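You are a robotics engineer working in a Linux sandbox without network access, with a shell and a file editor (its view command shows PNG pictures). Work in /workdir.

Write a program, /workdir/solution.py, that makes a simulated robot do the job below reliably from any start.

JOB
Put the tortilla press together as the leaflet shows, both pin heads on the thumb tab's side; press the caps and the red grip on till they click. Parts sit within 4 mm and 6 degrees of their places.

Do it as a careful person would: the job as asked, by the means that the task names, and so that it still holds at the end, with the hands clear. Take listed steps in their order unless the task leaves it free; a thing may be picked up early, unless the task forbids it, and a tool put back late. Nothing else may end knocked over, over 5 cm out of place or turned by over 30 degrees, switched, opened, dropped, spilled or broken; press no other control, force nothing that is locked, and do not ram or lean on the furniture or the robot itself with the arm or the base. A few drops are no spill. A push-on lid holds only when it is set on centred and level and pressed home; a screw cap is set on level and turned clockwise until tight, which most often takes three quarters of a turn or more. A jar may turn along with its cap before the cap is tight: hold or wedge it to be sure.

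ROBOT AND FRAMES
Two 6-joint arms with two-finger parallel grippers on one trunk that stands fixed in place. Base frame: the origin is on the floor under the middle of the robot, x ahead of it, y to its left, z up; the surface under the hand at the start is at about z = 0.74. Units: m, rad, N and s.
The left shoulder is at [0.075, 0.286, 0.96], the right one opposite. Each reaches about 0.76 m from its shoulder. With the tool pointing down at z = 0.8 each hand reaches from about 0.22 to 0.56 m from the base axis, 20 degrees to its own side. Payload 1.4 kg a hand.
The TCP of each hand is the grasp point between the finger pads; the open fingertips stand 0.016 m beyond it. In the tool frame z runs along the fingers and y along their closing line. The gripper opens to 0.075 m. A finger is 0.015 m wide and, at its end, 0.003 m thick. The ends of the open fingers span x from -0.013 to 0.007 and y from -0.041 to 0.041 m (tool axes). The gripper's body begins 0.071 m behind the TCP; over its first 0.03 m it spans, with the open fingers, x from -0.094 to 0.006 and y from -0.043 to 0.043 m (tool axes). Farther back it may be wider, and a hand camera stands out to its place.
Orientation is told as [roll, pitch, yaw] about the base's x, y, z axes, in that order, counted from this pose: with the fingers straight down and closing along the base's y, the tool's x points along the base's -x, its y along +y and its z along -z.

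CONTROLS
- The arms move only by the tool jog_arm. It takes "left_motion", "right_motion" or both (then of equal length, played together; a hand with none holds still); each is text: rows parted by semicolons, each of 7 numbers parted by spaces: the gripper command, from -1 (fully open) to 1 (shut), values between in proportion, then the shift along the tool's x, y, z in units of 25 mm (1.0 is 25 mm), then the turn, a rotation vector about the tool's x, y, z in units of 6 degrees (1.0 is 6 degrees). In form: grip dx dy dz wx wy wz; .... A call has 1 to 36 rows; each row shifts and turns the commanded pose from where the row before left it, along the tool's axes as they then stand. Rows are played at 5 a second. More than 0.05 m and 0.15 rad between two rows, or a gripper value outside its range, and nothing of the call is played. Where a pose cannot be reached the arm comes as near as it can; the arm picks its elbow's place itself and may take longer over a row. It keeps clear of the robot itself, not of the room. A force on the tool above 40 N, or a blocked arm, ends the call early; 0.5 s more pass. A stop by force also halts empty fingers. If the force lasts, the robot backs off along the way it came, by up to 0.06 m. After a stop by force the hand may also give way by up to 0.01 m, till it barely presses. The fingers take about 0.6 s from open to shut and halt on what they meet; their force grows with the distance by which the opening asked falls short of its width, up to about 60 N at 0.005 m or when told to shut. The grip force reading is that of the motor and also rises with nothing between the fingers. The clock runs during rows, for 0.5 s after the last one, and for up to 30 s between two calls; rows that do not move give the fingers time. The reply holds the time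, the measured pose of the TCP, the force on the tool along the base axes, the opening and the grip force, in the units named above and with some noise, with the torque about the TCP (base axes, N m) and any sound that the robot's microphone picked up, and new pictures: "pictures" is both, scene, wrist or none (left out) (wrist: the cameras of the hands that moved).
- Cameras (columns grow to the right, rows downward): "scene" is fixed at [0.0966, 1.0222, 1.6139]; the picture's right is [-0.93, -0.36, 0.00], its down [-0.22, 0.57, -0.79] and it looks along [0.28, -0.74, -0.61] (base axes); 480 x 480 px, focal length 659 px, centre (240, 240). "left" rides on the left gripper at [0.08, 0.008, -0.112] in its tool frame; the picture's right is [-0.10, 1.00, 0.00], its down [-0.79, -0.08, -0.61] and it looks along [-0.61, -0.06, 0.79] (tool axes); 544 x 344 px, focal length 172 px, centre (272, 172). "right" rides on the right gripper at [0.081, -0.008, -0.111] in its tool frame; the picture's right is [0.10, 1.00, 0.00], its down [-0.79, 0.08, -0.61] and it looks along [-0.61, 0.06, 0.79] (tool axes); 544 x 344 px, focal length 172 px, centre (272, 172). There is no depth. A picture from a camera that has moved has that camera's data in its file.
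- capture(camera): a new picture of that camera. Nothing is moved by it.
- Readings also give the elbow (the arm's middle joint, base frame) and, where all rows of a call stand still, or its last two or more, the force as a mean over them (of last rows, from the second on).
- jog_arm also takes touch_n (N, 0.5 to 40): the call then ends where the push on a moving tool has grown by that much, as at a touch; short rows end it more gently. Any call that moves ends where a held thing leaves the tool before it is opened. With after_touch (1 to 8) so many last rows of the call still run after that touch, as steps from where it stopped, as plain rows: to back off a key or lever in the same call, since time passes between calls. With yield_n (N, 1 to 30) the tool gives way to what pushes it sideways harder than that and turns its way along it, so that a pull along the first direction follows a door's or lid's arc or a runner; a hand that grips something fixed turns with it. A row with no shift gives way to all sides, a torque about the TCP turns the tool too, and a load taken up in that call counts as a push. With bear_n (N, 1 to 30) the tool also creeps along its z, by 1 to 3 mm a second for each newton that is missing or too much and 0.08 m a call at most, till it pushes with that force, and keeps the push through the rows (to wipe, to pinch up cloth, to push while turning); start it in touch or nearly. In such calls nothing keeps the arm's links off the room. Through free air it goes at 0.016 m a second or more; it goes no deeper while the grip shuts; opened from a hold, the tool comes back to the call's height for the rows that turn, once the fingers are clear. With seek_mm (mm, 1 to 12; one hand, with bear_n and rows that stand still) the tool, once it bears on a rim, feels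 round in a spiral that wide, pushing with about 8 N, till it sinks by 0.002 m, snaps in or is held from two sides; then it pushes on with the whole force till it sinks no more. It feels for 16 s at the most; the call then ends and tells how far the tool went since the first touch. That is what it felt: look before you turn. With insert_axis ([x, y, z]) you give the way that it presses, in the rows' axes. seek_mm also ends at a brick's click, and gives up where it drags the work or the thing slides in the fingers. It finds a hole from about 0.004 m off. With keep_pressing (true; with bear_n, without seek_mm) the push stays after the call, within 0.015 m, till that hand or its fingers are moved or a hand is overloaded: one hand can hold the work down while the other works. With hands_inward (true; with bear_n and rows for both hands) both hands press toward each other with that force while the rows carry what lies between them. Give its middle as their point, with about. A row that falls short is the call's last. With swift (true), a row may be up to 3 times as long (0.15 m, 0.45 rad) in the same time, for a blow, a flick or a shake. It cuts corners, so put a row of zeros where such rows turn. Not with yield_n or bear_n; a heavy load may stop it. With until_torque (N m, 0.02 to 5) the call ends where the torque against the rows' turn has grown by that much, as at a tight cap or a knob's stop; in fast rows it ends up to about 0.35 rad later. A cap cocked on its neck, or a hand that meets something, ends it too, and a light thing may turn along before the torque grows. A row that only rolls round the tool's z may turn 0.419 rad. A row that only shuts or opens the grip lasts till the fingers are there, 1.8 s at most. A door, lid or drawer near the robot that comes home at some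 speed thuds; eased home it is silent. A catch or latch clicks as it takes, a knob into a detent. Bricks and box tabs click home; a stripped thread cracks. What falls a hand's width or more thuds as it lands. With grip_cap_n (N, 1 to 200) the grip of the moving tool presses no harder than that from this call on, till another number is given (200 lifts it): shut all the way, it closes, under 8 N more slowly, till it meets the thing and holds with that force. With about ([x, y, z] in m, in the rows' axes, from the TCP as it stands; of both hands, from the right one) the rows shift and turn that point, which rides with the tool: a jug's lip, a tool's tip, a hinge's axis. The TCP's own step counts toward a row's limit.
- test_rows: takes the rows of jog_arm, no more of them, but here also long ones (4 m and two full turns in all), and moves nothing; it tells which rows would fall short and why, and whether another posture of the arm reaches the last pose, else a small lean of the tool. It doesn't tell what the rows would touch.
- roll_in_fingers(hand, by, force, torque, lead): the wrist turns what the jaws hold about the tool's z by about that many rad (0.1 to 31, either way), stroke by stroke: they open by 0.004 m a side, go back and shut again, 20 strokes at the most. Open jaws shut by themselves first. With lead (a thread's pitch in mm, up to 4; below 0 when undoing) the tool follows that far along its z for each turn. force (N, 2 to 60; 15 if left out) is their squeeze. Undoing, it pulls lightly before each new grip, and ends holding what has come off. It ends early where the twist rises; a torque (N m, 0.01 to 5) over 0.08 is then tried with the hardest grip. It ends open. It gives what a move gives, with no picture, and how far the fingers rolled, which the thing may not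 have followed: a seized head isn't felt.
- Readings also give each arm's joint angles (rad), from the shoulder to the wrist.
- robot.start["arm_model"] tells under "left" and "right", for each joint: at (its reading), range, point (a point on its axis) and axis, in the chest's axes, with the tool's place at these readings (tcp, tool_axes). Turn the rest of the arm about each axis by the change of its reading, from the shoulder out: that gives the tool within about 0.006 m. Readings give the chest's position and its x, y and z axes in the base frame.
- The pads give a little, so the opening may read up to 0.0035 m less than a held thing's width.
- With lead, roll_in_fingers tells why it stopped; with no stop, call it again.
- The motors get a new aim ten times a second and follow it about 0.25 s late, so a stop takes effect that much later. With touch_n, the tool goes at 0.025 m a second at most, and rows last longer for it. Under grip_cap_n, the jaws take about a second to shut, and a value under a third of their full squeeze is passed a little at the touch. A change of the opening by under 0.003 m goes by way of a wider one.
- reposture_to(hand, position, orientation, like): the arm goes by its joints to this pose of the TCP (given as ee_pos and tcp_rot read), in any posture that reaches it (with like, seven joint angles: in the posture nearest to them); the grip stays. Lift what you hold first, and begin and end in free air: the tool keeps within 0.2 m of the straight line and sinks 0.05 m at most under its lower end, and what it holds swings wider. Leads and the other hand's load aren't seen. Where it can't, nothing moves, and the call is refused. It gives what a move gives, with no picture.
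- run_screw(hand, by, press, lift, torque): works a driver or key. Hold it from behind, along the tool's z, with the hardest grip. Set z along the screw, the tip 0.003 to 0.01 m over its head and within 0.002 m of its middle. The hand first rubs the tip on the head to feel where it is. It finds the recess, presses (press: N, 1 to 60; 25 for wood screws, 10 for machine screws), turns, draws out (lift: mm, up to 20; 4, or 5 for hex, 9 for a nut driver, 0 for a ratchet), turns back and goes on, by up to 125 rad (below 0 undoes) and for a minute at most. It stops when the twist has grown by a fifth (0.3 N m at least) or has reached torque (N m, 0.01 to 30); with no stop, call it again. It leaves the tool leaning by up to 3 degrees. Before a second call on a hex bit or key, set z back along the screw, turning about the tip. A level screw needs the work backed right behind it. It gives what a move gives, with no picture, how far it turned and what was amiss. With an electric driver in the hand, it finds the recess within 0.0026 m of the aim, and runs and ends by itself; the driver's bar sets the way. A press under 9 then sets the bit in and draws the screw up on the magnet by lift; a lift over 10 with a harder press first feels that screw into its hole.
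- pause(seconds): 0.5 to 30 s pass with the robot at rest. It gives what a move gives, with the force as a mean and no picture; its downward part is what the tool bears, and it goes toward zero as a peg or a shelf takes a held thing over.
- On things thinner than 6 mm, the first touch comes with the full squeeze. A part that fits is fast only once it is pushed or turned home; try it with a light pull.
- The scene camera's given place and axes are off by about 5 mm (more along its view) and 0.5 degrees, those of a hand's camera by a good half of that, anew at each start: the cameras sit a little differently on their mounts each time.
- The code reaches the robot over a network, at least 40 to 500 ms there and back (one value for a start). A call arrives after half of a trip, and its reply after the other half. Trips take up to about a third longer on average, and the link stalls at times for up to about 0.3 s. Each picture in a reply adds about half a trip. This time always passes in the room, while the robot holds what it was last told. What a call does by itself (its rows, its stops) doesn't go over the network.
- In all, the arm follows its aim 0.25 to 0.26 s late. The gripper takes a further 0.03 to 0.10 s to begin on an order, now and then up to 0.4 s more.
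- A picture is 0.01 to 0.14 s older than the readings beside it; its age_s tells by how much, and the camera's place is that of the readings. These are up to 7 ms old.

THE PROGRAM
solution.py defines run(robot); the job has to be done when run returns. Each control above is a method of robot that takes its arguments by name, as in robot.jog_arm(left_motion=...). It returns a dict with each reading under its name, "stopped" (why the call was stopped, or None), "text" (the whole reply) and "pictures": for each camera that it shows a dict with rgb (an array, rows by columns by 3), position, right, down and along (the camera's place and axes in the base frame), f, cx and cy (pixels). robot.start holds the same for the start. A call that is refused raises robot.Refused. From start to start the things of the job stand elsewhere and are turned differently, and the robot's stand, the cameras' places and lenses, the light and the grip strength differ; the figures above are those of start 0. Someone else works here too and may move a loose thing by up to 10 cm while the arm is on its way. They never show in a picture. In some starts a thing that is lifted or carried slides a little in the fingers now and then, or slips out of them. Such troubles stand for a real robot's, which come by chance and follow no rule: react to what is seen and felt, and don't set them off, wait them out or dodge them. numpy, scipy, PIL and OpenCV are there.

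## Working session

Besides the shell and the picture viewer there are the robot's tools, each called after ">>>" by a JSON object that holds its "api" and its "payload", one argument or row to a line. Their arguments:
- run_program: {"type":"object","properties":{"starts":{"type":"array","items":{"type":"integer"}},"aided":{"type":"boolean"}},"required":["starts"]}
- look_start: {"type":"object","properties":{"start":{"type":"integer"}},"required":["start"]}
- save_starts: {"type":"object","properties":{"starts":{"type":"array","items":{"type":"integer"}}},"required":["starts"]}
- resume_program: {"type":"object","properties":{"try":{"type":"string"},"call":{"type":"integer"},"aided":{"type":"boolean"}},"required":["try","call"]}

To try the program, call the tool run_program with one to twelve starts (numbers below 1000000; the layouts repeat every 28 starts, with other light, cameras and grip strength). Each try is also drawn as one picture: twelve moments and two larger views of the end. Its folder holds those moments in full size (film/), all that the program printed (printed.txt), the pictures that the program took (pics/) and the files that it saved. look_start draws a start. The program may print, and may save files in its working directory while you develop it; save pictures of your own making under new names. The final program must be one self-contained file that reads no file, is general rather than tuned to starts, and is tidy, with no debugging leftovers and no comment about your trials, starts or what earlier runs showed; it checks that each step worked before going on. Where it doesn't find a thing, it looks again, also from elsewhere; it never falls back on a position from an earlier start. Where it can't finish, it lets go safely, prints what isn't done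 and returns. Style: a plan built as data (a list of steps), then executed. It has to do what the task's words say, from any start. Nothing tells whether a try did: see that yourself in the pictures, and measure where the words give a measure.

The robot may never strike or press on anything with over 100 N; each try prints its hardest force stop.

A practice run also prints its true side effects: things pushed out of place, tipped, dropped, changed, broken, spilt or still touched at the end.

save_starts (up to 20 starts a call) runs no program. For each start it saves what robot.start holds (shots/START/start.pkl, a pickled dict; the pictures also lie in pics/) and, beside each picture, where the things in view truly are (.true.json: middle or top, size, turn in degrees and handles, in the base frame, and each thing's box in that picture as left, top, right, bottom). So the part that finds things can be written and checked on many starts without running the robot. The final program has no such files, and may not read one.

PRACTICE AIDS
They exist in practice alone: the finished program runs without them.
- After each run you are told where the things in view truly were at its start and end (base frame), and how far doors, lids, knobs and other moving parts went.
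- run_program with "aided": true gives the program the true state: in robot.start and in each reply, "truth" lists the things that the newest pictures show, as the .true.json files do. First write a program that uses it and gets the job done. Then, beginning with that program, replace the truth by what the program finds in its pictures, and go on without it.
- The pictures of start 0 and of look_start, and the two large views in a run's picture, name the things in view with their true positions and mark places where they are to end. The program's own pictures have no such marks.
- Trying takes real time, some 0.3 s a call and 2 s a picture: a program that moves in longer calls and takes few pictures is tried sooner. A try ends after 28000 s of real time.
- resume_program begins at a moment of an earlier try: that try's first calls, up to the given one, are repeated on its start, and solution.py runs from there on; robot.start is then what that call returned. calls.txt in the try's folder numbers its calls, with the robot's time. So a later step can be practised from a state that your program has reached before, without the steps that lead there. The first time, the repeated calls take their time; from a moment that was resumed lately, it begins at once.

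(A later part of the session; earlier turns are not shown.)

```bash
cd /workdir && cat src/p3_arm.py
```

```text
# ---------------------------------------------------------------- arms

class Arm:
    """One arm: its kinematics, its newest readings and the joint angles that it was last told."""

    JOINTS = [0, 1, 3, 4, 5, 6]
    BACKLASH = np.array([2.5, 0.8, 0, 0, 1, 1]) * 0.001  # how far each link may trail its motor
    PLAY = np.array([4.5, 20, 12, 9.5, 11, 9.5]) * 0.001 + BACKLASH  # how far it trails its aim, with friction
    STIFFNESS = np.array([80, 80, 80, 16, 11, 10.0])  # N m per rad

    def __init__(self, start, hand):
        model, chest = start["arm_model"][hand], np.array(start["chest position"])
        self.zero, limits, points, axes = (np.array(model[key])[self.JOINTS] for key in ("at", "range", "point", "axis"))
        self.hand, self.points, self.axes = hand, points + chest, axes / norm(axes)[:, None]
        self.low, self.high = limits[:, 0] + [0.1, 0.1, 0.35, 0.06, 0.1, 0.06], limits[:, 1] - 0.06
        self.tool = pose(model["tcp"] + chest, Rotation.from_matrix(np.transpose(model["tool_axes"])).as_matrix())
        self.motors, self.slack = self.zero, np.zeros(6)
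        self.read(start)
        self.tool_in_camera = inv(Picture(hand, start["pictures"][hand]).given_pose) @ self.reading
        self.aim, self.aim_known, self.lead, self.grip = self.q.copy(), False, np.zeros(6), -1.0
        self.weight, self.weight_point = 0.0, np.zeros(3)

    def read(self, reply):
        value = {key[len(self.hand) + 1:]: reply[key] for key in reply if key.startswith(self.hand + "_")}
        self.reading = shift(*value["ee_pos"]) @ tool_turn(*value["tcp_rot"])
        motors = np.array(value["joint angles"])[self.JOINTS]
        self.slack = (self.slack + self.motors - motors).clip(-self.BACKLASH, self.BACKLASH)
        self.motors, self.q, self.gap = motors, motors + self.slack, value["finger_gap"]

    def forward(self, q):
        """The tool's pose, and its twist (in its own axes) for a turn of each joint."""
        T, screws = np.eye(4), []
        for point, axis, R in zip(self.points, self.axes, turn(self.axes * (q - self.zero)[:, None])):
            direction = T[:3, :3] @ axis
            screws.append(np.r_[np.cross(apply(T, point), direction), direction])
            T = T @ pose(point - R @ point, R)
        T = T @ self.tool
        return T, adjoint(inv(T)) @ np.transpose(screws)

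    def inverse(self, goal, q=None, offsets=0.0):
        """The joint readings for a pose, or None where it is out of reach. Offsets are what the readings lack."""
        q, weight = self.zero if q is None else q, np.array([1, 1, 1, 0.2, 0.2, 0.2])
        low, high = np.minimum(self.low, self.q - 0.02), np.maximum(self.high, self.q + 0.02)
        for _ in range(40):
            T, J = self.forward(q + offsets)
            error, J = twist_of(inv(T) @ goal) * weight, J * weight[:, None]
            if norm(error) < 0.02 * MM:
                return q
            step = J.T @ np.linalg.solve(J @ J.T + 2e-5 * np.eye(6), error)
            q = np.clip(q + step * min(1, 0.4 / np.abs(step).max()), low, high)
        return None

    def stretch(self):
        """How far (mm) the aim leads the tool."""
        return norm(self.forward(self.aim)[0][:3, 3] - self.forward(self.q)[0][:3, 3]) / MM

    def give(self, force, point):
        """How far the aims must lead the joints for a force (in the room's axes) at a point of the tool."""
        T, J = self.forward(self.q)
        force = T[:3, :3].T @ force
        return J.T @ np.r_[force, np.cross(point, force)] / self.STIFFNESS

    def aims_along(self, path, push=0.0, share=1.0):
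        """Aims that make the joints follow a path: where one turns back, its aim crosses the friction's play.

        They stay so near to the path that a hand that is held up presses with little more than `push` N.
        """
        aims, first, borne = [], self.lead, self.give(self.weight * UP, self.weight_point)
        room = 1.8 * self.PLAY + 0.006 + push * norm(self.forward(self.q)[1][:3].T) / self.STIFFNESS + 0.4 * np.abs(borne)
        for before, q in zip([self.q, *path], path):
            self.lead = (self.lead + (q - before) / 0.0008).clip(-1, 1)
            aims.append(q + (self.aim - self.q + share * (self.lead - first) * self.PLAY).clip(borne - room, borne + room))
        return aims

    def in_short_steps(self, aims):
        """The aims, with more put between those that lie too far apart for one row."""
        short = []
        for a, b in zip([self.aim, *aims], aims):
            way = twist_of(inv(self.forward(a)[0]) @ self.forward(b)[0])
            count = int(max(norm(way[:3]) / 0.042, norm(way[3:]) / 0.13)) + 1
            short += [a + (b - a) * (k + 1) / count for k in range(count)]
        return short

    def rows(self, aims):
        poses = [self.forward(q)[0] for q in (self.aim, *aims)]
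        steps = [twist_of(inv(a) @ b) / np.repeat([25 * MM, 6 * DEG], 3) for a, b in zip(poses, poses[1:])]
        return ";".join(" ".join("%.4f" % v for v in (self.grip, *step)) for step in steps)


# What a hand holds: the part, the fingers' gap, and the part's pose in the tool's frame when it was taken.
Hold = namedtuple("Hold", "name gap pose")


class Rig:
    """The robot and what it knows: moves to true poses, grips and looks."""

    SAFE_HEIGHT = TABLE + 0.14
    LEASH = 70  # mm; an aim that leads the tool by more may be drawn in by the robot without a word
    BEAM = np.array([0.163, 0.855])  # x and z of the front top edge of the beam that carries the shoulders

    def __init__(self, robot, things):
        self.robot, self.world, self.clicks = robot, World(things), 0
        self.arms = {hand: Arm(robot.start, hand) for hand in HANDS}
        self.held, self.mounts = {}, {hand: [] for hand in HANDS}
        self.take(robot.start)
        for hand in HANDS:
            self.world.trust_position(hand)
            self.calibrate(Picture(hand, robot.start["pictures"][hand]))

    def take(self, reply):
        for hand, arm in self.arms.items():
            arm.read(reply)
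            self.moved(hand)
        self.listen(reply)
        return reply

    def listen(self, reply):
        self.clicks += any("heard" in line and ("snap" in line or "click" in line) for line in reply["text"].splitlines())

    def moved(self, hand):
        arm = self.arms[hand]
        joint_map = arm.forward(arm.q)[1]
        self.world.hand_moved(hand, arm.reading @ twist(joint_map @ arm.slack), joint_map, arm.gap)

    # ---- seeing

    def calibrate(self, picture):
        mount = true_mount(picture, self.arms[picture.camera].gap)
        if mount is not None:
            nominal = nominal_mount(picture.camera)
            self.mounts[picture.camera].append(twist_of(inv(nominal) @ mount))
            self.world.mount[picture.camera] = nominal @ twist(np.median(self.mounts[picture.camera], 0))

    def picture(self, hand):
        reply = self.robot.capture(camera=hand)
        self.listen(reply)
        picture = Picture(hand, reply["pictures"][hand])
        self.arms[hand].reading = picture.given_pose @ self.arms[hand].tool_in_camera
        self.moved(hand)
        return picture

    def look(self, hands, *names):
        """Takes a picture with each of the hands; each of the things has to show in one of them, unless it is hidden."""
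        missing = self.world.observe([self.picture(hand) for hand in hands], names)
        if missing:
            raise NotSeen(missing[0])
        for hand, hold in self.held.items():
            slide = twist_of(self.world.pose(hold.name, hand) @ inv(hold.pose))
            if norm(slide[:3]) > 20 * MM or norm(slide[3:]) > 15 * DEG:
                raise Askew(hold.name)

    # ---- moving

    def joints_for(self, hand, goal, q=None):
        """The joint angles at which the hand is expected to be truly at a pose, or None."""
        arm, world = self.arms[hand], self.world
        offsets = world.x[world.frames[hand + " joints"].slot]
        here = arm.forward(arm.q + offsets)[0]
        rest = twist_of(inv(here) @ world.pose(hand)) * fading(here, goal)
        return arm.inverse(goal @ inv(twist(rest)), q, offsets)

    def can_stand(self, hand, goal):
        """Whether the hand reaches a pose with its camera well clear of the robot's beam."""
        camera = (goal @ self.world.mount[hand])[[0, 2], 3]
        return norm((camera - self.BEAM).clip(0)) > 36 * MM and self.joints_for(hand, goal) is not None

    def reach(self, hand, goal, q=None):
        q = self.joints_for(hand, goal, q)
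        if q is None:
            raise Trouble(f"the {hand} hand does not reach there")
        return q

    def reposture(self, hand, goal):
        """A move by the joints through free air, after which the robot's aim is known exactly."""
        arm, q = self.arms[hand], self.reach(hand, goal)
        T = arm.forward(q)[0]
        orientation = Rotation.from_matrix((T @ inv(FINGERS_DOWN))[:3, :3]).as_euler("xyz")
        lead = ((q - arm.q) / 0.05).clip(-1, 1)
        self.take(self.robot.reposture_to(hand=hand, position=T[:3, 3].tolist(), orientation=orientation.tolist(),
                                          like=np.insert(q, 2, 0).tolist()))
        arm.aim, arm.lead, arm.aim_known = q, lead, True
        self.play(hand, [q] * 2)

    def play(self, hand, aims):
        """Sends aims to the robot as rows, and checks that they were played and that nothing was lost."""
        arm = self.arms[hand]
        aims = arm.in_short_steps(aims)
        for k in range(0, len(aims), 36):
            reply = self.take(self.robot.jog_arm(**{hand + "_motion": arm.rows(aims[k:k + 36])}, pictures="none"))
            arm.aim, cut_short = aims[k:k + 36][-1], reply["stopped"] or "out of reach" in reply["text"]
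            arm.aim_known &= not cut_short and arm.stretch() < self.LEASH
            if reply["stopped"]:
                for either in self.arms.values():
                    either.aim, either.lead, either.aim_known = either.motors, np.zeros(6), False
            elif cut_short:
                arm.aim = arm.q + arm.lead * arm.PLAY
            for holder, hold in self.held.items():
                if self.arms[holder].gap < hold.gap - 4 * MM:
                    raise Slipped(holder, hold.name)
            if "meet the other arm" in reply["text"]:
                raise Crowded(hand)
            if cut_short:
                raise Trouble(f"the {hand} hand was held back on its way")

    def ease(self, hand, aim, shares=(0.5, 0.85, 1, 1)):
        start = self.arms[hand].aim
        self.play(hand, [start + (aim - start) * share for share in shares])

    def line(self, hand, start, goal, q, step):
        """Joint angles along a straight way between two true poses, beginning near q."""
        way, path = twist_of(inv(start) @ goal), []
        count = int(max(norm(way[:3]) / (step * MM), norm(way[3:]) / min(0.09, 6 * step * MM))) + 1
        for k in range(count):
            q = self.reach(hand, between(start, goal, (k + 1) / count), q)
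            path.append(q)
        return path

    def glide(self, hand, goal, step=12, push=0.0):
        """A straight move to a true pose, by `step` mm a row."""
        arm = self.arms[hand]
        path = self.line(hand, self.world.pose(hand), goal, arm.q, step)
        self.play(hand, arm.aims_along(path + path[-1:], push))

    def above(self, hand, T):
        """The pose over this one at the safe height, or as near to that as the hand reaches."""
        for rise in np.arange(self.SAFE_HEIGHT - T[2, 3], 0, -0.01):
            if self.joints_for(hand, shift(z=rise) @ T) is not None:
                return shift(z=rise) @ T
        return T

    def rise(self, hand):
        """Lifts a hand to the safe height, where an aim that is in doubt is set anew."""
        self.glide(hand, self.above(hand, self.world.pose(hand)))
        if not self.arms[hand].aim_known:
            self.reposture(hand, self.world.pose(hand))

    def travel(self, hand, goal):
        """A long move: straight up, across by the joints, straight down."""
        arm, here, step = self.arms[hand], self.world.pose(hand), 18 if hand in self.held else 26
        first, last = self.above(hand, here), self.above(hand, goal)
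        path, end = self.line(hand, here, first, arm.q, step), self.reach(hand, last)
        start = path[-1]
        floor = min(arm.forward(q)[0][2, 3] for q in (start, end))
        count = int(max(norm(last[:3, 3] - first[:3, 3]) / (step * MM), np.abs(end - start).max() / 0.09)) + 1
        for k in range(1, count + 1):
            q = start + (end - start) * k / count
            T = arm.forward(q)[0]
            raised = arm.inverse(shift(z=max(0, floor - T[2, 3])) @ T, q)
            path.append(q if raised is None else raised)
        path += self.line(hand, last, goal, end, 15)
        self.play(hand, arm.aims_along(path + path[-1:]))

    def miss(self, hand, goal, point=(0, 0, 0)):
        """How far (mm) a point of the tool is from where it should be; a degree counts as 0.7 mm."""
        T = self.world.pose(hand)
        return norm(np.r_[apply(T, point) - apply(goal, point), 0.04 * turn_of(T[:3, :3] @ goal[:3, :3].T)]) / MM

    def trim(self, hand, goal, tolerance, point=(0, 0, 0), nudges=7):
        """Nudges the hand until it rests at a pose."""
        arm = self.arms[hand]
        for k in range(nudges):
            if self.miss(hand, goal, point) < tolerance * (1 + 0.1 * k):
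                break
            before = arm.q
            self.ease(hand, arm.aims_along([before + 0.9 * (self.reach(hand, goal, before) - before)], share=0.7)[0])
            arm.lead = arm.lead * np.where(np.abs(arm.q - before) < 0.0015, 0.8, 1)

    def steer(self, hand, goal, look, tolerance, point=(0, 0, 0), step=8, rounds=3):
        """Moves and looks in turn until the hand is seen at goal(); gives the miss that is left (mm)."""
        if self.miss(hand, goal()) > 6:
            self.glide(hand, goal(), step)
            look()
        for k in range(rounds):
            if self.miss(hand, goal(), point) < tolerance * (1 + 0.2 * k):
                break
            self.trim(hand, goal(), 0.8 * tolerance, point)
            look()
        if self.miss(hand, goal(), point) > 12:
            self.arms[hand].aim_known = False
            raise Trouble(f"the {hand} hand does not get where it is sent")
        return self.miss(hand, goal(), point)

    def way_on(self, hand, line, point):
        """How many mm a point of the tool is from the end of line(way)."""
        a, b = apply(line(0), point), apply(line(1), point)
        return (apply(self.world.pose(hand), point) - a) @ (b - a) / MM ** 2

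    def shove(self, hand, goal, force, point, bias=0.0):
        """Aims at a pose near by, past the joints' friction and with a force to spare."""
        arm = self.arms[hand]
        q = self.reach(hand, goal, arm.q)
        arm.lead = ((q - arm.q) / 0.002).clip(-1, 1)
        self.ease(hand, q + arm.lead * arm.PLAY + bias + arm.give(force, point), (0.3, 0.6, 0.85, 1, 1))

    def enter(self, hand, line, point, mouth, look):
        """Steers the hand along line(way) past a bore's mouth, which is met where `mouth` mm are left.

        On a rim it stops steering and pushes, so that the chamfer can lead. If that fails, it draws back
        and tries a spot beside it.
        """
        arm, axis = self.arms[hand], (line(0) - line(1))[:3, 3] / MM
        for spot in range(5):
            aside = shift(*turn(axis * 2.4 * (spot - 1)) @ UP * 0.8 * np.sqrt(spot) * MM)
            bias, stalls = np.zeros(6), 0
            if spot:
                self.glide(hand, aside @ line(mouth + 7), step=3)
                look()
            for k in range(24):
                way = self.way_on(hand, line, point)
                if way < mouth - 4:
                    return
                on_rim = way < mouth + 2.5
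                if stalls > 6:
                    break
                if on_rim and stalls > 2:
                    bias = 0.6 * bias
                elif k:
                    bias = (bias + 0.6 * (self.reach(hand, aside @ line(way), arm.q) - arm.q)).clip(-arm.PLAY, arm.PLAY)
                self.shove(hand, aside @ line(way - 2.5), 0.55 * stalls * axis, point, bias)
                if k % 2:
                    look()
                if way - self.way_on(hand, line, point) < 0.6:
                    stalls += 1
                elif not on_rim:
                    stalls = 0

    def feed(self, hand, line, point, end, look):
        """Pushes the hand along line(way) till `end` mm are left, harder and with a wiggle where it sticks."""
        axis, force, stalls = (line(0) - line(1))[:3, 3] / MM, 0.0, 0
        for k in range(60):
            way = self.way_on(hand, line, point)
            if way < end + 0.5 or stalls > (10 if way > end + 2.5 else 1):
                break
            step = min(8, way - end + 0.5)
            self.shove(hand, line(way - step), force * (axis + 0.5 * (stalls > 1) * turn(axis * 2.4 * stalls) @ UP), point)
            if k % 2 or force > 3:
                look()
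            if way - self.way_on(hand, line, point) < 0.25 * step:
                stalls, force = stalls + 1, min(force + 1.2, 7)
            else:
                stalls, force = 0, 0.7 * force
        look()

    def lean(self, hand, force, point):
        """Makes the hand push harder by a force (in the room's axes) at a point of the tool."""
        arm = self.arms[hand]
        self.ease(hand, arm.aim + arm.give(force, point), (0.25, 0.5, 0.75, 1, 1))

    def relax(self, *hands):
        """Takes all push off hands where they stand; two that push against each other yield by turns."""
        for share in (1 / 3, 1 / 2, 1) if len(hands) > 1 else (1,):
            for hand in hands:
                arm = self.arms[hand]
                self.ease(hand, arm.aim + share * (arm.q - arm.aim), (0.2, 0.4, 0.6, 0.8, 1, 1))
        for hand in hands:
            arm = self.arms[hand]
            arm.aim, arm.lead, arm.weight = arm.aim if arm.aim_known else arm.q, np.zeros(6), 0.0

    def open_to(self, hand, gap):
        """Sets the fingers' opening (mm); zero shuts them."""
        arm = self.arms[hand]
        arm.grip = 1 - 2 * gap / 75
        self.play(hand, [arm.aim] * 4)
```

```bash
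cd /workdir && cat src/p2_vision.py
```

```text
# ---------------------------------------------------------------- pictures

class Picture:
    """One camera picture with the edge and colour maps that the fits read."""

    def __init__(self, camera, data):
        self.camera, self.rgb, self.f = camera, data["rgb"], data["f"]
        self.centre = np.array([data["cx"], data["cy"]]) - 0.5
        self.size = np.array(self.rgb.shape[1::-1])
        axes = Rotation.from_matrix(np.c_[data["right"], data["down"], data["along"]]).as_matrix()
        self.given_pose = pose(data["position"], axes)
        self.smooth = cv2.GaussianBlur(self.rgb.astype(np.float32), (0, 0), 0.5)
        self.maps = {}

    def project(self, points):
        return points[..., :2] / np.maximum(points[..., 2:], 1e-3) * self.f + self.centre

    def shows(self, points):
        at = self.project(points)
        return (points[..., 2] > 0.02) & (at > 3).all(-1) & (at < self.size - 4).all(-1)

    def cell(self, at):
        """Row and column of the pixels nearest to these places."""
        at = np.clip(np.rint(at).astype(int), 0, self.size - 1)
        return at[..., 1], at[..., 0]

    def edgelets(self, points, spans):
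        """Place, normal and length in the picture of short edge pieces given in the camera's frame."""
        at = self.project(points)
        run = self.project(points + spans) - at
        length = norm(run) + 1e-9
        return at, np.c_[-run[:, 1], run[:, 0]] / length[:, None], np.minimum(length, 5)

    def edge_map(self, spread):
        """For each of twelve directions, how near (within `spread` pixels) an edge of it lies."""
        if not self.maps.get(0):
            log = cv2.GaussianBlur(np.log(self.smooth + 20), (0, 0), 0.7)
            gx, gy = cv2.Sobel(log, -1, 1, 0, scale=1 / 8), cv2.Sobel(log, -1, 0, 1, scale=1 / 8)
            a, b = (gx * gx - gy * gy).mean(2), 2 * (gx * gy).mean(2)
            angle, steep = 0.5 * np.arctan2(b, a), np.sqrt(np.hypot(a, b))
            X, Y = np.meshgrid(*(np.arange(n, dtype=np.float32) for n in self.size))
            near = {k: cv2.remap(steep, X + k * np.cos(angle), Y + k * np.sin(angle), cv2.INTER_LINEAR) for k in (-2, -1, 1, 2)}
            peak = (steep - np.minimum(near[2], near[-2])).clip(0) * (steep >= np.maximum(near[1], near[-1]))
            edge = peak ** 2 / (peak ** 2 + 0.012 ** 2)
            self.maps[0] = [(edge * np.exp(-(np.sin(angle - k * np.pi / 12) / 0.27) ** 2)).astype(np.float32) for k in range(12)]
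        if spread not in self.maps:
            disc = cv2.getStructuringElement(cv2.MORPH_ELLIPSE, (2 * spread + 1,) * 2)
            self.maps[spread] = np.array([cv2.GaussianBlur(cv2.dilate(m, disc), (0, 0), 0.8 * spread) for m in self.maps[0]])
        return self.maps[spread]

    def edge_score(self, at, normals, spread):
        direction = np.rint(np.arctan2(normals[:, 1], normals[:, 0]) * 12 / np.pi).astype(int) % 12
        return self.edge_map(spread)[(direction, *self.cell(at))].mean(-1)

    def colour_map(self, colour):
        if colour not in self.maps:
            pixels = self.smooth[::4, ::4].reshape(-1, 3) + 1
            pale = pixels[(pixels.min(1) > 0.55 * pixels.max(1)) & (pixels.sum(1) > np.median(pixels.sum(1)))]
            white = np.median(pale, 0) if len(pale) > 50 else np.full(3, 190.0)
            r, g, b = np.moveaxis((self.smooth + 2) / white, 2, 0)
            yellow = cv2.GaussianBlur((2 * g - r - b) / (r + g + b + 0.3), (0, 0), 0.8).clip(0, 0.25)
            around = cv2.medianBlur((1000 * yellow).astype(np.uint8), 51).clip(25, 70) / 1000
            shares = {"red": (g < 0.55 * r) & (b > 0.7 * g) & (r > 0.25), "black": (r < 0.42) & (g < 0.42) & (b > 0.65 * r),
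                      "brass": ((yellow - around - 0.015) / 0.04).clip(0, 1)}
            self.maps.update({name: cv2.dilate(share.astype(np.float32), np.ones((3, 3))) for name, share in shares.items()})
        return self.maps[colour]

    def nearest_edges(self, at, normals, tolerance):
        """How far along its normal each place lies from the likeliest edge, and how clear that edge is."""
        s = np.arange(-3 * tolerance - 1.5, 3 * tolerance + 1.6, 0.5)
        profile = 0
        for k in (-1, 0, 1):
            q = (at + k * normals[:, ::-1] * [1, -1])[:, None] + normals[:, None] * s[:, None]
            profile = profile + cv2.remap(self.smooth, q.astype(np.float32), None, cv2.INTER_CUBIC,
                                          borderMode=cv2.BORDER_REPLICATE) / 3
        steep = np.sqrt((((profile[:, 2:] - profile[:, :-2]) / (profile.mean(1, keepdims=True) + 20)) ** 2).mean(2))
        a, b, c = steep[:, :-2], steep[:, 1:-1], steep[:, 2:]
        is_peak = (b > a) & (b >= c)
        offset = np.where(is_peak, s[2:-2] + 0.25 * (a - c) / np.minimum(a - 2 * b + c, -1e-9), 0)
        clear = is_peak * b ** 2 / (b ** 2 + 0.02 ** 2)
        merit = clear * (b / steep.max(1, keepdims=True).clip(1e-6)) ** 0.7 * np.exp(-0.5 * (offset / (1.5 * tolerance)) ** 2)
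        best = np.arange(len(at)), merit.argmax(1)
        return offset[best], clear[best]

    def motion(self, A, points):
        """How the pictures of a thing's points move with a twist of the thing; A is its pose in the camera."""
        seen = apply(A, points)
        rate = np.zeros((len(points), 2, 3))
        rate[:, 0, 0] = rate[:, 1, 1] = 1
        rate[:, :, 2] = -seen[:, :2] / seen[:, 2:]
        rate = (rate * (self.f / seen[:, 2])[:, None, None]) @ A[:3, :3]
        return np.concatenate([rate, np.cross(points[:, None], rate)], 2)

    def edge_equations(self, A, points, spans, tolerance):
        """Normal equations for the twist that lays a thing's edges on the picture's, and the share that matches."""
        seen = apply(A, points)
        at, normals, length = self.edgelets(seen, spans @ A[:3, :3].T)
        blur = np.hypot(0.75, 0.35 * MM * self.f / seen[:, 2].clip(0.04))
        offset, clear = self.nearest_edges(at, normals, tolerance * np.median(blur) / 0.8)
        J = np.einsum("ni,nij->nj", normals, self.motion(A, points))
        weight = 0.3 * length * clear / blur ** 2 / (1 + (offset / (blur * tolerance)) ** 2) ** 2
        match = np.average(clear * np.exp(-0.5 * (offset / blur) ** 2), weights=length)
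        return J.T @ (J * weight[:, None]), J.T @ (weight * offset), match


def nominal_mount(hand):
    vector = {"left": [-0.4965, -0.5476, 1.602], "right": [-0.5334, -0.484, 1.4157]}[hand]
    return pose([0.08, 0.008 * SIDE[hand], -0.1113], turn(vector))


def true_mount(picture, gap):
    """The camera's pose in the tool's frame, from the outline of the fingers; None if it does not show."""
    points, spans = [], []
    for outline in (FINGER_BACK, FINGER_FRONT):
        for side in (-1, 1):
            P = finger_points(outline, side, gap)
            for a, b in zip(P, P[1:]):
                points += [a + (b - a) * t for t in (0.1, 0.3, 0.5, 0.7, 0.9)]
                spans += [(b - a) / 5] * 5
    points, spans, nominal = np.array(points), np.array(spans), inv(nominal_mount(picture.camera))
    at, normals, _ = picture.edgelets(apply(nominal, points), spans @ nominal[:3, :3].T)
    grid = np.stack(np.meshgrid(*[np.arange(-8, 9) * MM] * 3), -1).reshape(-1, 3)
    score = picture.edge_score(at + np.einsum("nij,gj->gni", picture.motion(nominal, points)[:, :, :3], grid), normals, 1)
    x = np.r_[grid[np.argmax(score - (norm(grid) / 0.03) ** 2)], 0, 0, 0]
    prior = np.diag(1 / np.array([3 * MM] * 3 + [0.2 * DEG] * 3) ** 2)
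    for tolerance in (1.5, 1, 1, 1):
        H, b, match = picture.edge_equations(nominal @ twist(x), points, spans, tolerance)
        x += np.linalg.solve(H + prior, b - prior @ x)
    return inv(nominal @ twist(x)) if match > 0.7 else None


# ---------------------------------------------------------------- what is known of the world

def spread_of(x, y, z, roll, pitch, yaw):
    """The root of a pose's covariance, from deviations in mm and degrees."""
    return np.diag([x * MM, y * MM, z * MM, roll * DEG, pitch * DEG, yaw * DEG])


def fading(A, B):
    """The share of a hand's own pose error that stays the same from one pose to another."""
    way = twist_of(inv(A) @ B)
    return np.exp(-(norm(way[:3]) / 0.35) ** 2 - (norm(way[3:]) / 1.2) ** 2)


class Frame:
    """A pose, given in its parent's frame, with six places in the filter's state for its error."""

    def __init__(self, index, shape=None):
        self.slot, self.shape = slice(6 * index, 6 * index + 6), shape
        self.local, self.parent, self.known, self.freedom = np.eye(4), None, False, np.zeros((6, 6))


class World:
    """A Kalman filter over the poses of the things, the hands and the joints' offsets."""

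    FIT_SPREAD = spread_of(0.15, 0.15, 0.15, 0.1, 0.1, 0.1)
    HAND_SPREAD = spread_of(4, 4, 4, 0.9, 0.9, 0.9)
    GOOD_MATCH = 0.45

    def __init__(self, things):
        names = [*HANDS, *(hand + " joints" for hand in HANDS), *things]
        self.frames = {name: Frame(i, SHAPES[things[name]] if name in things else None) for i, name in enumerate(names)}
        self.things = list(things)
        self.x, self.P = np.zeros(6 * len(names)), np.zeros((6 * len(names),) * 2)
        self.mount = {hand: nominal_mount(hand) for hand in HANDS}
        self.joint_map, self.gripper, self.last_seen, self.usual = {}, {}, {}, {}
        self.rng = np.random.default_rng(0)
        for hand in HANDS:
            self.loosen(hand, self.HAND_SPREAD)
            self.loosen(hand + " joints", np.diag([0.7, 2, 3, 3.5, 1.5, 1.7]) * DEG)

    def loosen(self, name, spread):
        slot = self.frames[name].slot
        self.P[slot, slot] += spread @ spread.T

    def put(self, name, T, spread, parent=None):
        """Sets a thing's pose (given in the room) anew; the spread also tells how it may move there later."""
        frame = self.frames[name]
        frame.local, frame.parent, frame.known = inv(self.pose(parent)) @ T if parent else T, parent, True
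        self.x[frame.slot] = self.P[frame.slot] = self.P[:, frame.slot] = 0
        frame.freedom = spread
        self.loosen(name, spread)

    def knows(self, name):
        frame = self.frames[name]
        return frame.known and (frame.parent not in self.things or self.knows(frame.parent))

    def middle(self, name):
        return apply(self.pose(name), self.frames[name].shape.middle)

    def hand_moved(self, hand, reading, joint_map, gap):
        self.frames[hand].local, self.joint_map[hand], self.gripper[hand] = reading, joint_map, hand_solids(gap)
        self.last_seen.setdefault(hand, reading)

    def catch_up(self):
        """The part of a hand's error that joint offsets do not explain fades with the way that it has gone."""
        for hand in HANDS:
            frame, before = self.frames[hand], self.last_seen[hand]
            keep, play = fading(before, frame.local), min(1.0, norm(before[:3, 3] - frame.local[:3, 3]) / 0.001)
            self.x[frame.slot] *= keep
            self.P[frame.slot] *= keep
            self.P[:, frame.slot] *= keep
            self.loosen(hand, self.HAND_SPREAD * np.sqrt(1 - keep ** 2 + 0.15 * play ** 2))
            self.last_seen[hand] = frame.local

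    def error(self, name):
        frame = self.frames[name]
        if name not in HANDS:
            return self.x[frame.slot]
        offsets = self.x[self.frames[name + " joints"].slot]
        return self.x[frame.slot] * fading(self.last_seen[name], frame.local) + self.joint_map[name] @ offsets

    def pose(self, name, within=None):
        frame = self.frames[name]
        T = frame.local @ twist(self.error(name))
        T = self.pose(frame.parent) @ T if frame.parent else T
        return inv(self.pose(within)) @ T if within else T

    def camera(self, hand):
        return self.pose(hand) @ self.mount[hand]

    def sway(self, name):
        """How a frame's pose moves with the state, as a twist in the room's axes."""
        frame, A = self.frames[name], adjoint(self.pose(name))
        J = self.sway(frame.parent) if frame.parent else np.zeros((6, len(self.x)))
        J[:, frame.slot] += A
        if name in HANDS:
            J[:, self.frames[name + " joints"].slot] += A @ self.joint_map[name]
        return J

    def relative_sway(self, name, other):
        return adjoint(inv(self.pose(name))) @ (self.sway(name) - self.sway(other))

    def assume(self, rate, error, deviation):
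        """Takes as measured that a figure, which moves with the state at this rate, is zero."""
        gain = self.P @ rate / (rate @ self.P @ rate + deviation ** 2)
        self.x, self.P = self.x - gain * error, self.P - np.outer(gain, rate @ self.P)

    def trust_position(self, hand):
        """The joints' offsets turn a hand by degrees, but leave its TCP near to where it is read."""
        for row in self.joint_map[hand][:3]:
            rate = np.zeros(len(self.x))
            rate[self.frames[hand + " joints"].slot] = row
            self.assume(rate, rate @ self.x, 7 * MM)

    def solids(self):
        hands = [(hand, self.gripper[hand]) for hand in HANDS]
        return hands + [(name, self.frames[name].shape.solids) for name in self.things if self.knows(name)]

    def unhidden(self, picture, name, points, inner=False):
        """Which of a thing's points nothing known hides from the camera; the thing itself does not hide inner ones."""
        camera, T = self.camera(picture.camera), self.pose(name)
        i = np.flatnonzero(picture.shows(apply(inv(camera) @ T, points)))
        for other, solids in self.solids():
            if not (inner and other == name):
                into = inv(self.pose(other))
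                i = i[~hidden_by(solids, apply(into, camera[:3, 3]), apply(into @ T, points[i]))]
        return i

    def in_view(self, picture, name):
        """The edge points of a thing that the camera sees, and their spans."""
        shape = self.frames[name].shape
        i = shape.edges_facing(apply(inv(self.pose(name)), self.camera(picture.camera)[:3, 3]))
        i = i[self.unhidden(picture, name, shape.points[i])]
        return shape.points[i], shape.spans[i]

    def _views(self, picture, names):
        """For each thing of which enough is in view: its edge points, their spans and their length in pixels."""
        views = {}
        for name in names:
            points, spans = self.in_view(picture, name)
            A = inv(self.camera(picture.camera)) @ self.pose(name)
            length = picture.edgelets(apply(A, points), spans @ A[:3, :3].T)[2]
            if length.sum() > 16:
                views[name] = points, spans, length
        return views

    def _rough_fit(self, picture, names, prior_state):
        """Searches the few directions of the state that move the edges most, from coarse to fine."""
        views = self._views(picture, names)
        if not views:
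            return
        values, vectors = np.linalg.eigh(self.P)
        root = vectors * np.sqrt(values.clip(0))
        share = min(1.0, 220 / sum(len(points) for points, _, _ in views.values()))
        parts = []
        for name, (points, spans, length) in views.items():
            i = self.rng.choice(len(points), max(6, int(share * len(points))), p=length / length.sum())
            A = inv(self.camera(picture.camera)) @ self.pose(name)
            parts.append((*picture.edgelets(apply(A, points[i]), spans[i] @ A[:3, :3].T)[:2],
                          picture.motion(A, points[i]) @ self.relative_sway(name, picture.camera)))
        at, normals, motion = map(np.concatenate, zip(*parts))
        _, size, modes = np.linalg.svd((motion @ root).reshape(2 * len(at), -1) / np.sqrt(len(at)), full_matrices=False)
        if size[0] < 0.8:
            return
        size, modes = size[:8].clip(1e-3), root @ modes[:8].T
        at, motion = at + motion @ (prior_state - self.x), (motion @ modes).reshape(2 * len(at), -1)
        tries = self.rng.normal(size=(3000 if size[0] > 4 else 600, len(size))) * 1.2
        for spread in [s for s in (8, 8, 5, 5, 3, 3, 2, 2, 1, 1, 1) if s <= max(1, 0.6 * size[0])]:
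            score = picture.edge_score(at + (tries @ motion.T).reshape(len(tries), -1, 2), normals, spread)
            best = tries[np.argsort(0.004 * (tries ** 2).sum(1) - score)[:50]]
            a, b, c = best[self.rng.integers(0, 50, (3, 800))]
            tries = np.r_[best, a + 0.5 * (b - c) + self.rng.normal(size=a.shape) * np.minimum(0.4 * spread / size, 0.3)]
        self.x = prior_state + modes @ best[0]

    def _fine_fit(self, pictures, names, prior_state, tolerances):
        """The iterated Kalman update; gives the matching share of each thing's edges in each picture, and the covariance."""
        views, matches, gain = [], {}, self.P
        for k, tolerance in enumerate(tolerances):
            if k in (0, 2):
                views = [(picture, *view) for picture in pictures for view in self._views(picture, names[picture]).items()]
            information, pull, matches = np.zeros_like(self.P), np.zeros_like(self.x), {}
            for picture, name, (points, spans, _) in views:
                A = inv(self.camera(picture.camera)) @ self.pose(name)
                H, b, matches[picture, name] = picture.edge_equations(A, points, spans, tolerance)
                J = self.relative_sway(name, picture.camera)
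                soften = J.T @ np.linalg.inv(np.eye(6) + H @ self.FIT_SPREAD ** 2)
                information += soften @ H @ J
                pull += soften @ b
            gain = np.linalg.solve(np.eye(len(self.x)) + self.P @ information, self.P)
            self.x = prior_state + gain @ (pull + information @ (self.x - prior_state))
        return matches, (gain + gain.T) / 2

    def _fit_one(self, picture, names):
        """Updates the state from those of the things that match a picture; gives the match of each in view."""
        prior_state, result = self.x.copy(), {}
        while names:
            for _ in range(2):
                self._rough_fit(picture, names, prior_state)
            matches, P = self._fine_fit([picture], {picture: names}, prior_state, (2, 1.4, 1, 1))
            result.update(matches)
            if matches and min(matches.values()) >= self.GOOD_MATCH:
                self.P = P
                break
            self.x = prior_state.copy()
            names = [key[1] for key in matches if key != min(matches, key=matches.get)]
        return result

    def fit(self, pictures, names):
        """Fits things to pictures that were taken together, one after the other and then all at once."""
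        self.catch_up()
        prior_state, prior_spread, result = self.x.copy(), self.P.copy(), {}
        for picture in pictures:
            result.update(self._fit_one(picture, [name for name in names if self.knows(name)]))
        if len(pictures) > 1:
            good = {picture: [name for name in names if result.get((picture, name), 0) >= self.GOOD_MATCH] for picture in pictures}
            self.P = prior_spread
            matches, self.P = self._fine_fit(pictures, good, prior_state, (1.2, 1))
            result.update(matches)
        return result

    def company(self, wanted):
        """These things, the parts that are on them, and the loose things that lie near those of them that are loose."""
        loose = [name for name in self.things if self.frames[name].parent is None and name != "base"]
        return [name for name in self.things if name in wanted or self.frames[name].parent in wanted or name in loose
                and any(norm(self.middle(name) - self.middle(other)) < 0.13 for other in wanted if other in loose)]

    def observe(self, pictures, wanted):
        """Fits things, if need be on the guess that they have moved; gives those that should show but do not."""
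        self.catch_up()
        before, best = (self.x.copy(), self.P.copy()), None
        expected = {name for picture in pictures for name, view in self._views(picture, wanted).items() if view[2].sum() > 30}
        for doubt, order in ((0, 1), (1.5, -1), (4, 1)):
            self.x, self.P = before[0].copy(), before[1].copy()
            for name in wanted:
                self.loosen(name, doubt * self.frames[name].freedom)
            fitted = {(picture, name): match * min(1, self.colour_share(picture, name) / 0.3)
                      for (picture, name), match in self.fit(pictures[::order], self.company(wanted)).items()}
            matches = {key: match for key, match in fitted.items() if key[1] in wanted}
            merit = sum(match for match in matches.values() if match >= self.GOOD_MATCH)
            if best is None or merit > best[0] + 0.06:
                best = merit, matches, fitted, self.x, self.P
            if all(match > min(self.usual.get((picture.camera, name), 0.8) - 0.04, 0.8) for (picture, name), match in best[1].items()):
                break
            if doubt and all(match >= self.frames[name].shape.sure for (_, name), match in best[1].items()):
                break
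        _, matches, fitted, self.x, self.P = best
        self.usual.update({(picture.camera, name): match for (picture, name), match in matches.items()})
        shown = {name for (_, name), match in fitted.items() if match > max(self.GOOD_MATCH, self.frames[name].shape.sure - 0.1)}
        shown |= {self.frames[name].parent for name in shown if not self.frames[name].shape.colour}
        return [name for name in wanted if name in expected - shown]

    def confirm(self, picture, name, T, spread, parent):
        """Tells whether a thing shows near a guessed pose; if so, it is known there from now on."""
        self.catch_up()
        frame, before = self.frames[name], (self.x.copy(), self.P.copy())
        self.put(name, T, spread, parent)
        self.usual.pop((picture.camera, name), None)
        self.observe([picture], [name])
        frame.known = self.usual.get((picture.camera, name), 0) > frame.shape.sure
        if not frame.known:
            self.x, self.P = before
        return frame.known

    def _is_free(self, name, middles):
        """For places of a thing's middle, whether no other thing of its kind is known to lie there."""
        shape, free = self.frames[name].shape, np.ones(len(middles), bool)
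        for other in self.things:
            if other != name and self.knows(other) and self.frames[other].shape is shape:
                free &= norm(middles[:, None] - apply(self.pose(other), shape.probes)).min(1) > 0.016
        return free

    def _candidates(self, picture, name, height, yaws):
        """The poses lying level below the camera whose edges and colour match the picture best."""
        shape, camera = self.frames[name].shape, self.camera(picture.camera)
        into, tile, radius, found = inv(camera), 0.1, 0.23 if shape.colour else 0.3, []
        for corner in np.stack(np.meshgrid(*[np.arange(-4, 5) * tile] * 2), -1).reshape(-1, 2):
            middle = np.r_[camera[:2, 3] + corner, height]
            if norm(corner - [0.1, 0]) > radius:
                continue
            steps = np.arange(-tile / 2, tile / 2, 3 * MM if shape.colour else 4 * MM)
            grid = np.stack(np.meshgrid(steps, steps, [0.0]), -1).reshape(-1, 3)
            grid = grid[picture.shows(apply(into, middle + grid))]
            for hand in HANDS:
                back = inv(self.pose(hand))
                grid = grid[~hidden_by(self.gripper[hand], apply(back, camera[:3, 3]), apply(back, middle + grid))]
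            for yaw in np.arange(*yaws, min(8 * DEG, 0.01 / shape.length)):
                T = shift(*middle) @ spin(z=yaw)
                A, offsets, bonus = into @ T, grid, 0
                if shape.colour:
                    probes = apply(A, shape.probes) + (grid @ into[:3, :3].T)[:, None]
                    bonus = picture.colour_map(shape.colour)[picture.cell(picture.project(probes))].mean(1)
                    likely = (bonus > 0.4) & self._is_free(name, grid + apply(T, shape.middle))
                    offsets, bonus = grid[likely], bonus[likely]
                if len(offsets) == 0:
                    continue
                eye = inv(A)[:3, 3]
                i = self.rng.permutation(shape.edges_facing(eye))[:200]
                i = i[~hidden_by(shape.solids, eye, shape.points[i])]
                points = apply(A, shape.points[i])
                normals = picture.edgelets(points, shape.spans[i] @ A[:3, :3].T)[1]
                at = picture.project(points + (offsets @ into[:3, :3].T)[:, None])
                score = picture.edge_score(at, normals, 2) + 0.5 * bonus
                found.append((score.max(), shift(*offsets[score.argmax()]) @ T))
        return [T for _, T in sorted(found, key=lambda item: -item[0])]

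    def colour_share(self, picture, name):
        """The share of what is in view of a thing that has its colour."""
        shape, A = self.frames[name].shape, inv(self.camera(picture.camera)) @ self.pose(name)
        probes = shape.probes[self.unhidden(picture, name, shape.probes, inner=True)] if shape.colour else []
        if len(probes) == 0:
            return 1.0
        return picture.colour_map(shape.colour)[picture.cell(picture.project(apply(A, probes)))].mean()

    def _put_as_seen(self, picture, name, T, spread):
        """Sets a thing's pose so that its place in the picture is known, but not its place in the room."""
        self.put(name, T, spread + spread_of(60, 60, 0, 0, 0, 15))
        motion = picture.motion(inv(self.camera(picture.camera)) @ T, self.frames[name].shape.points[::7]).reshape(-1, 6)
        J = self.relative_sway(name, picture.camera)
        information = J.T @ (motion.T @ motion / len(motion) / 2 ** 2) @ J
        self.P = np.linalg.solve(np.eye(len(self.x)) + self.P @ information, self.P)

    def find(self, picture, name, height, yaws, spread):
        """Searches a picture for a thing that lies at this height, turned between two yaws; tells whether it was found."""
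        self.catch_up()
        frame, before, tried, results = self.frames[name], (self.x.copy(), self.P.copy()), [], []
        for T in self._candidates(picture, name, height, yaws):
            if any(norm(twist_of(inv(T) @ other) * [1, 1, 1, 0, 0, 0.05]) < 0.02 for other in tried):
                continue
            tried.append(T)
            self._put_as_seen(picture, name, T, spread)
            match, T_fitted = self.fit([picture], [name]).get((picture, name), 0), self.pose(name)
            whole = len(self.in_view(picture, name)[0]) / len(frame.shape.edges_facing(
                apply(inv(T_fitted), self.camera(picture.camera)[:3, 3])))
            match *= min(1, whole / 0.5) * min(1, self.colour_share(picture, name) / 0.7)
            results.append((match * self._is_free(name, apply(T_fitted, [frame.shape.middle]))[0], T, self.x, self.P))
            self.x, self.P = before[0].copy(), before[1].copy()
            if len(tried) == 5:
                break
        match, *state = max(results, key=lambda result: result[0], default=[0])
        frame.known, frame.freedom = match > frame.shape.sure, spread
        if frame.known:
            frame.local, self.x, self.P = state
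            self.loosen(name, 0.5 * spread)
        return frame.known
```

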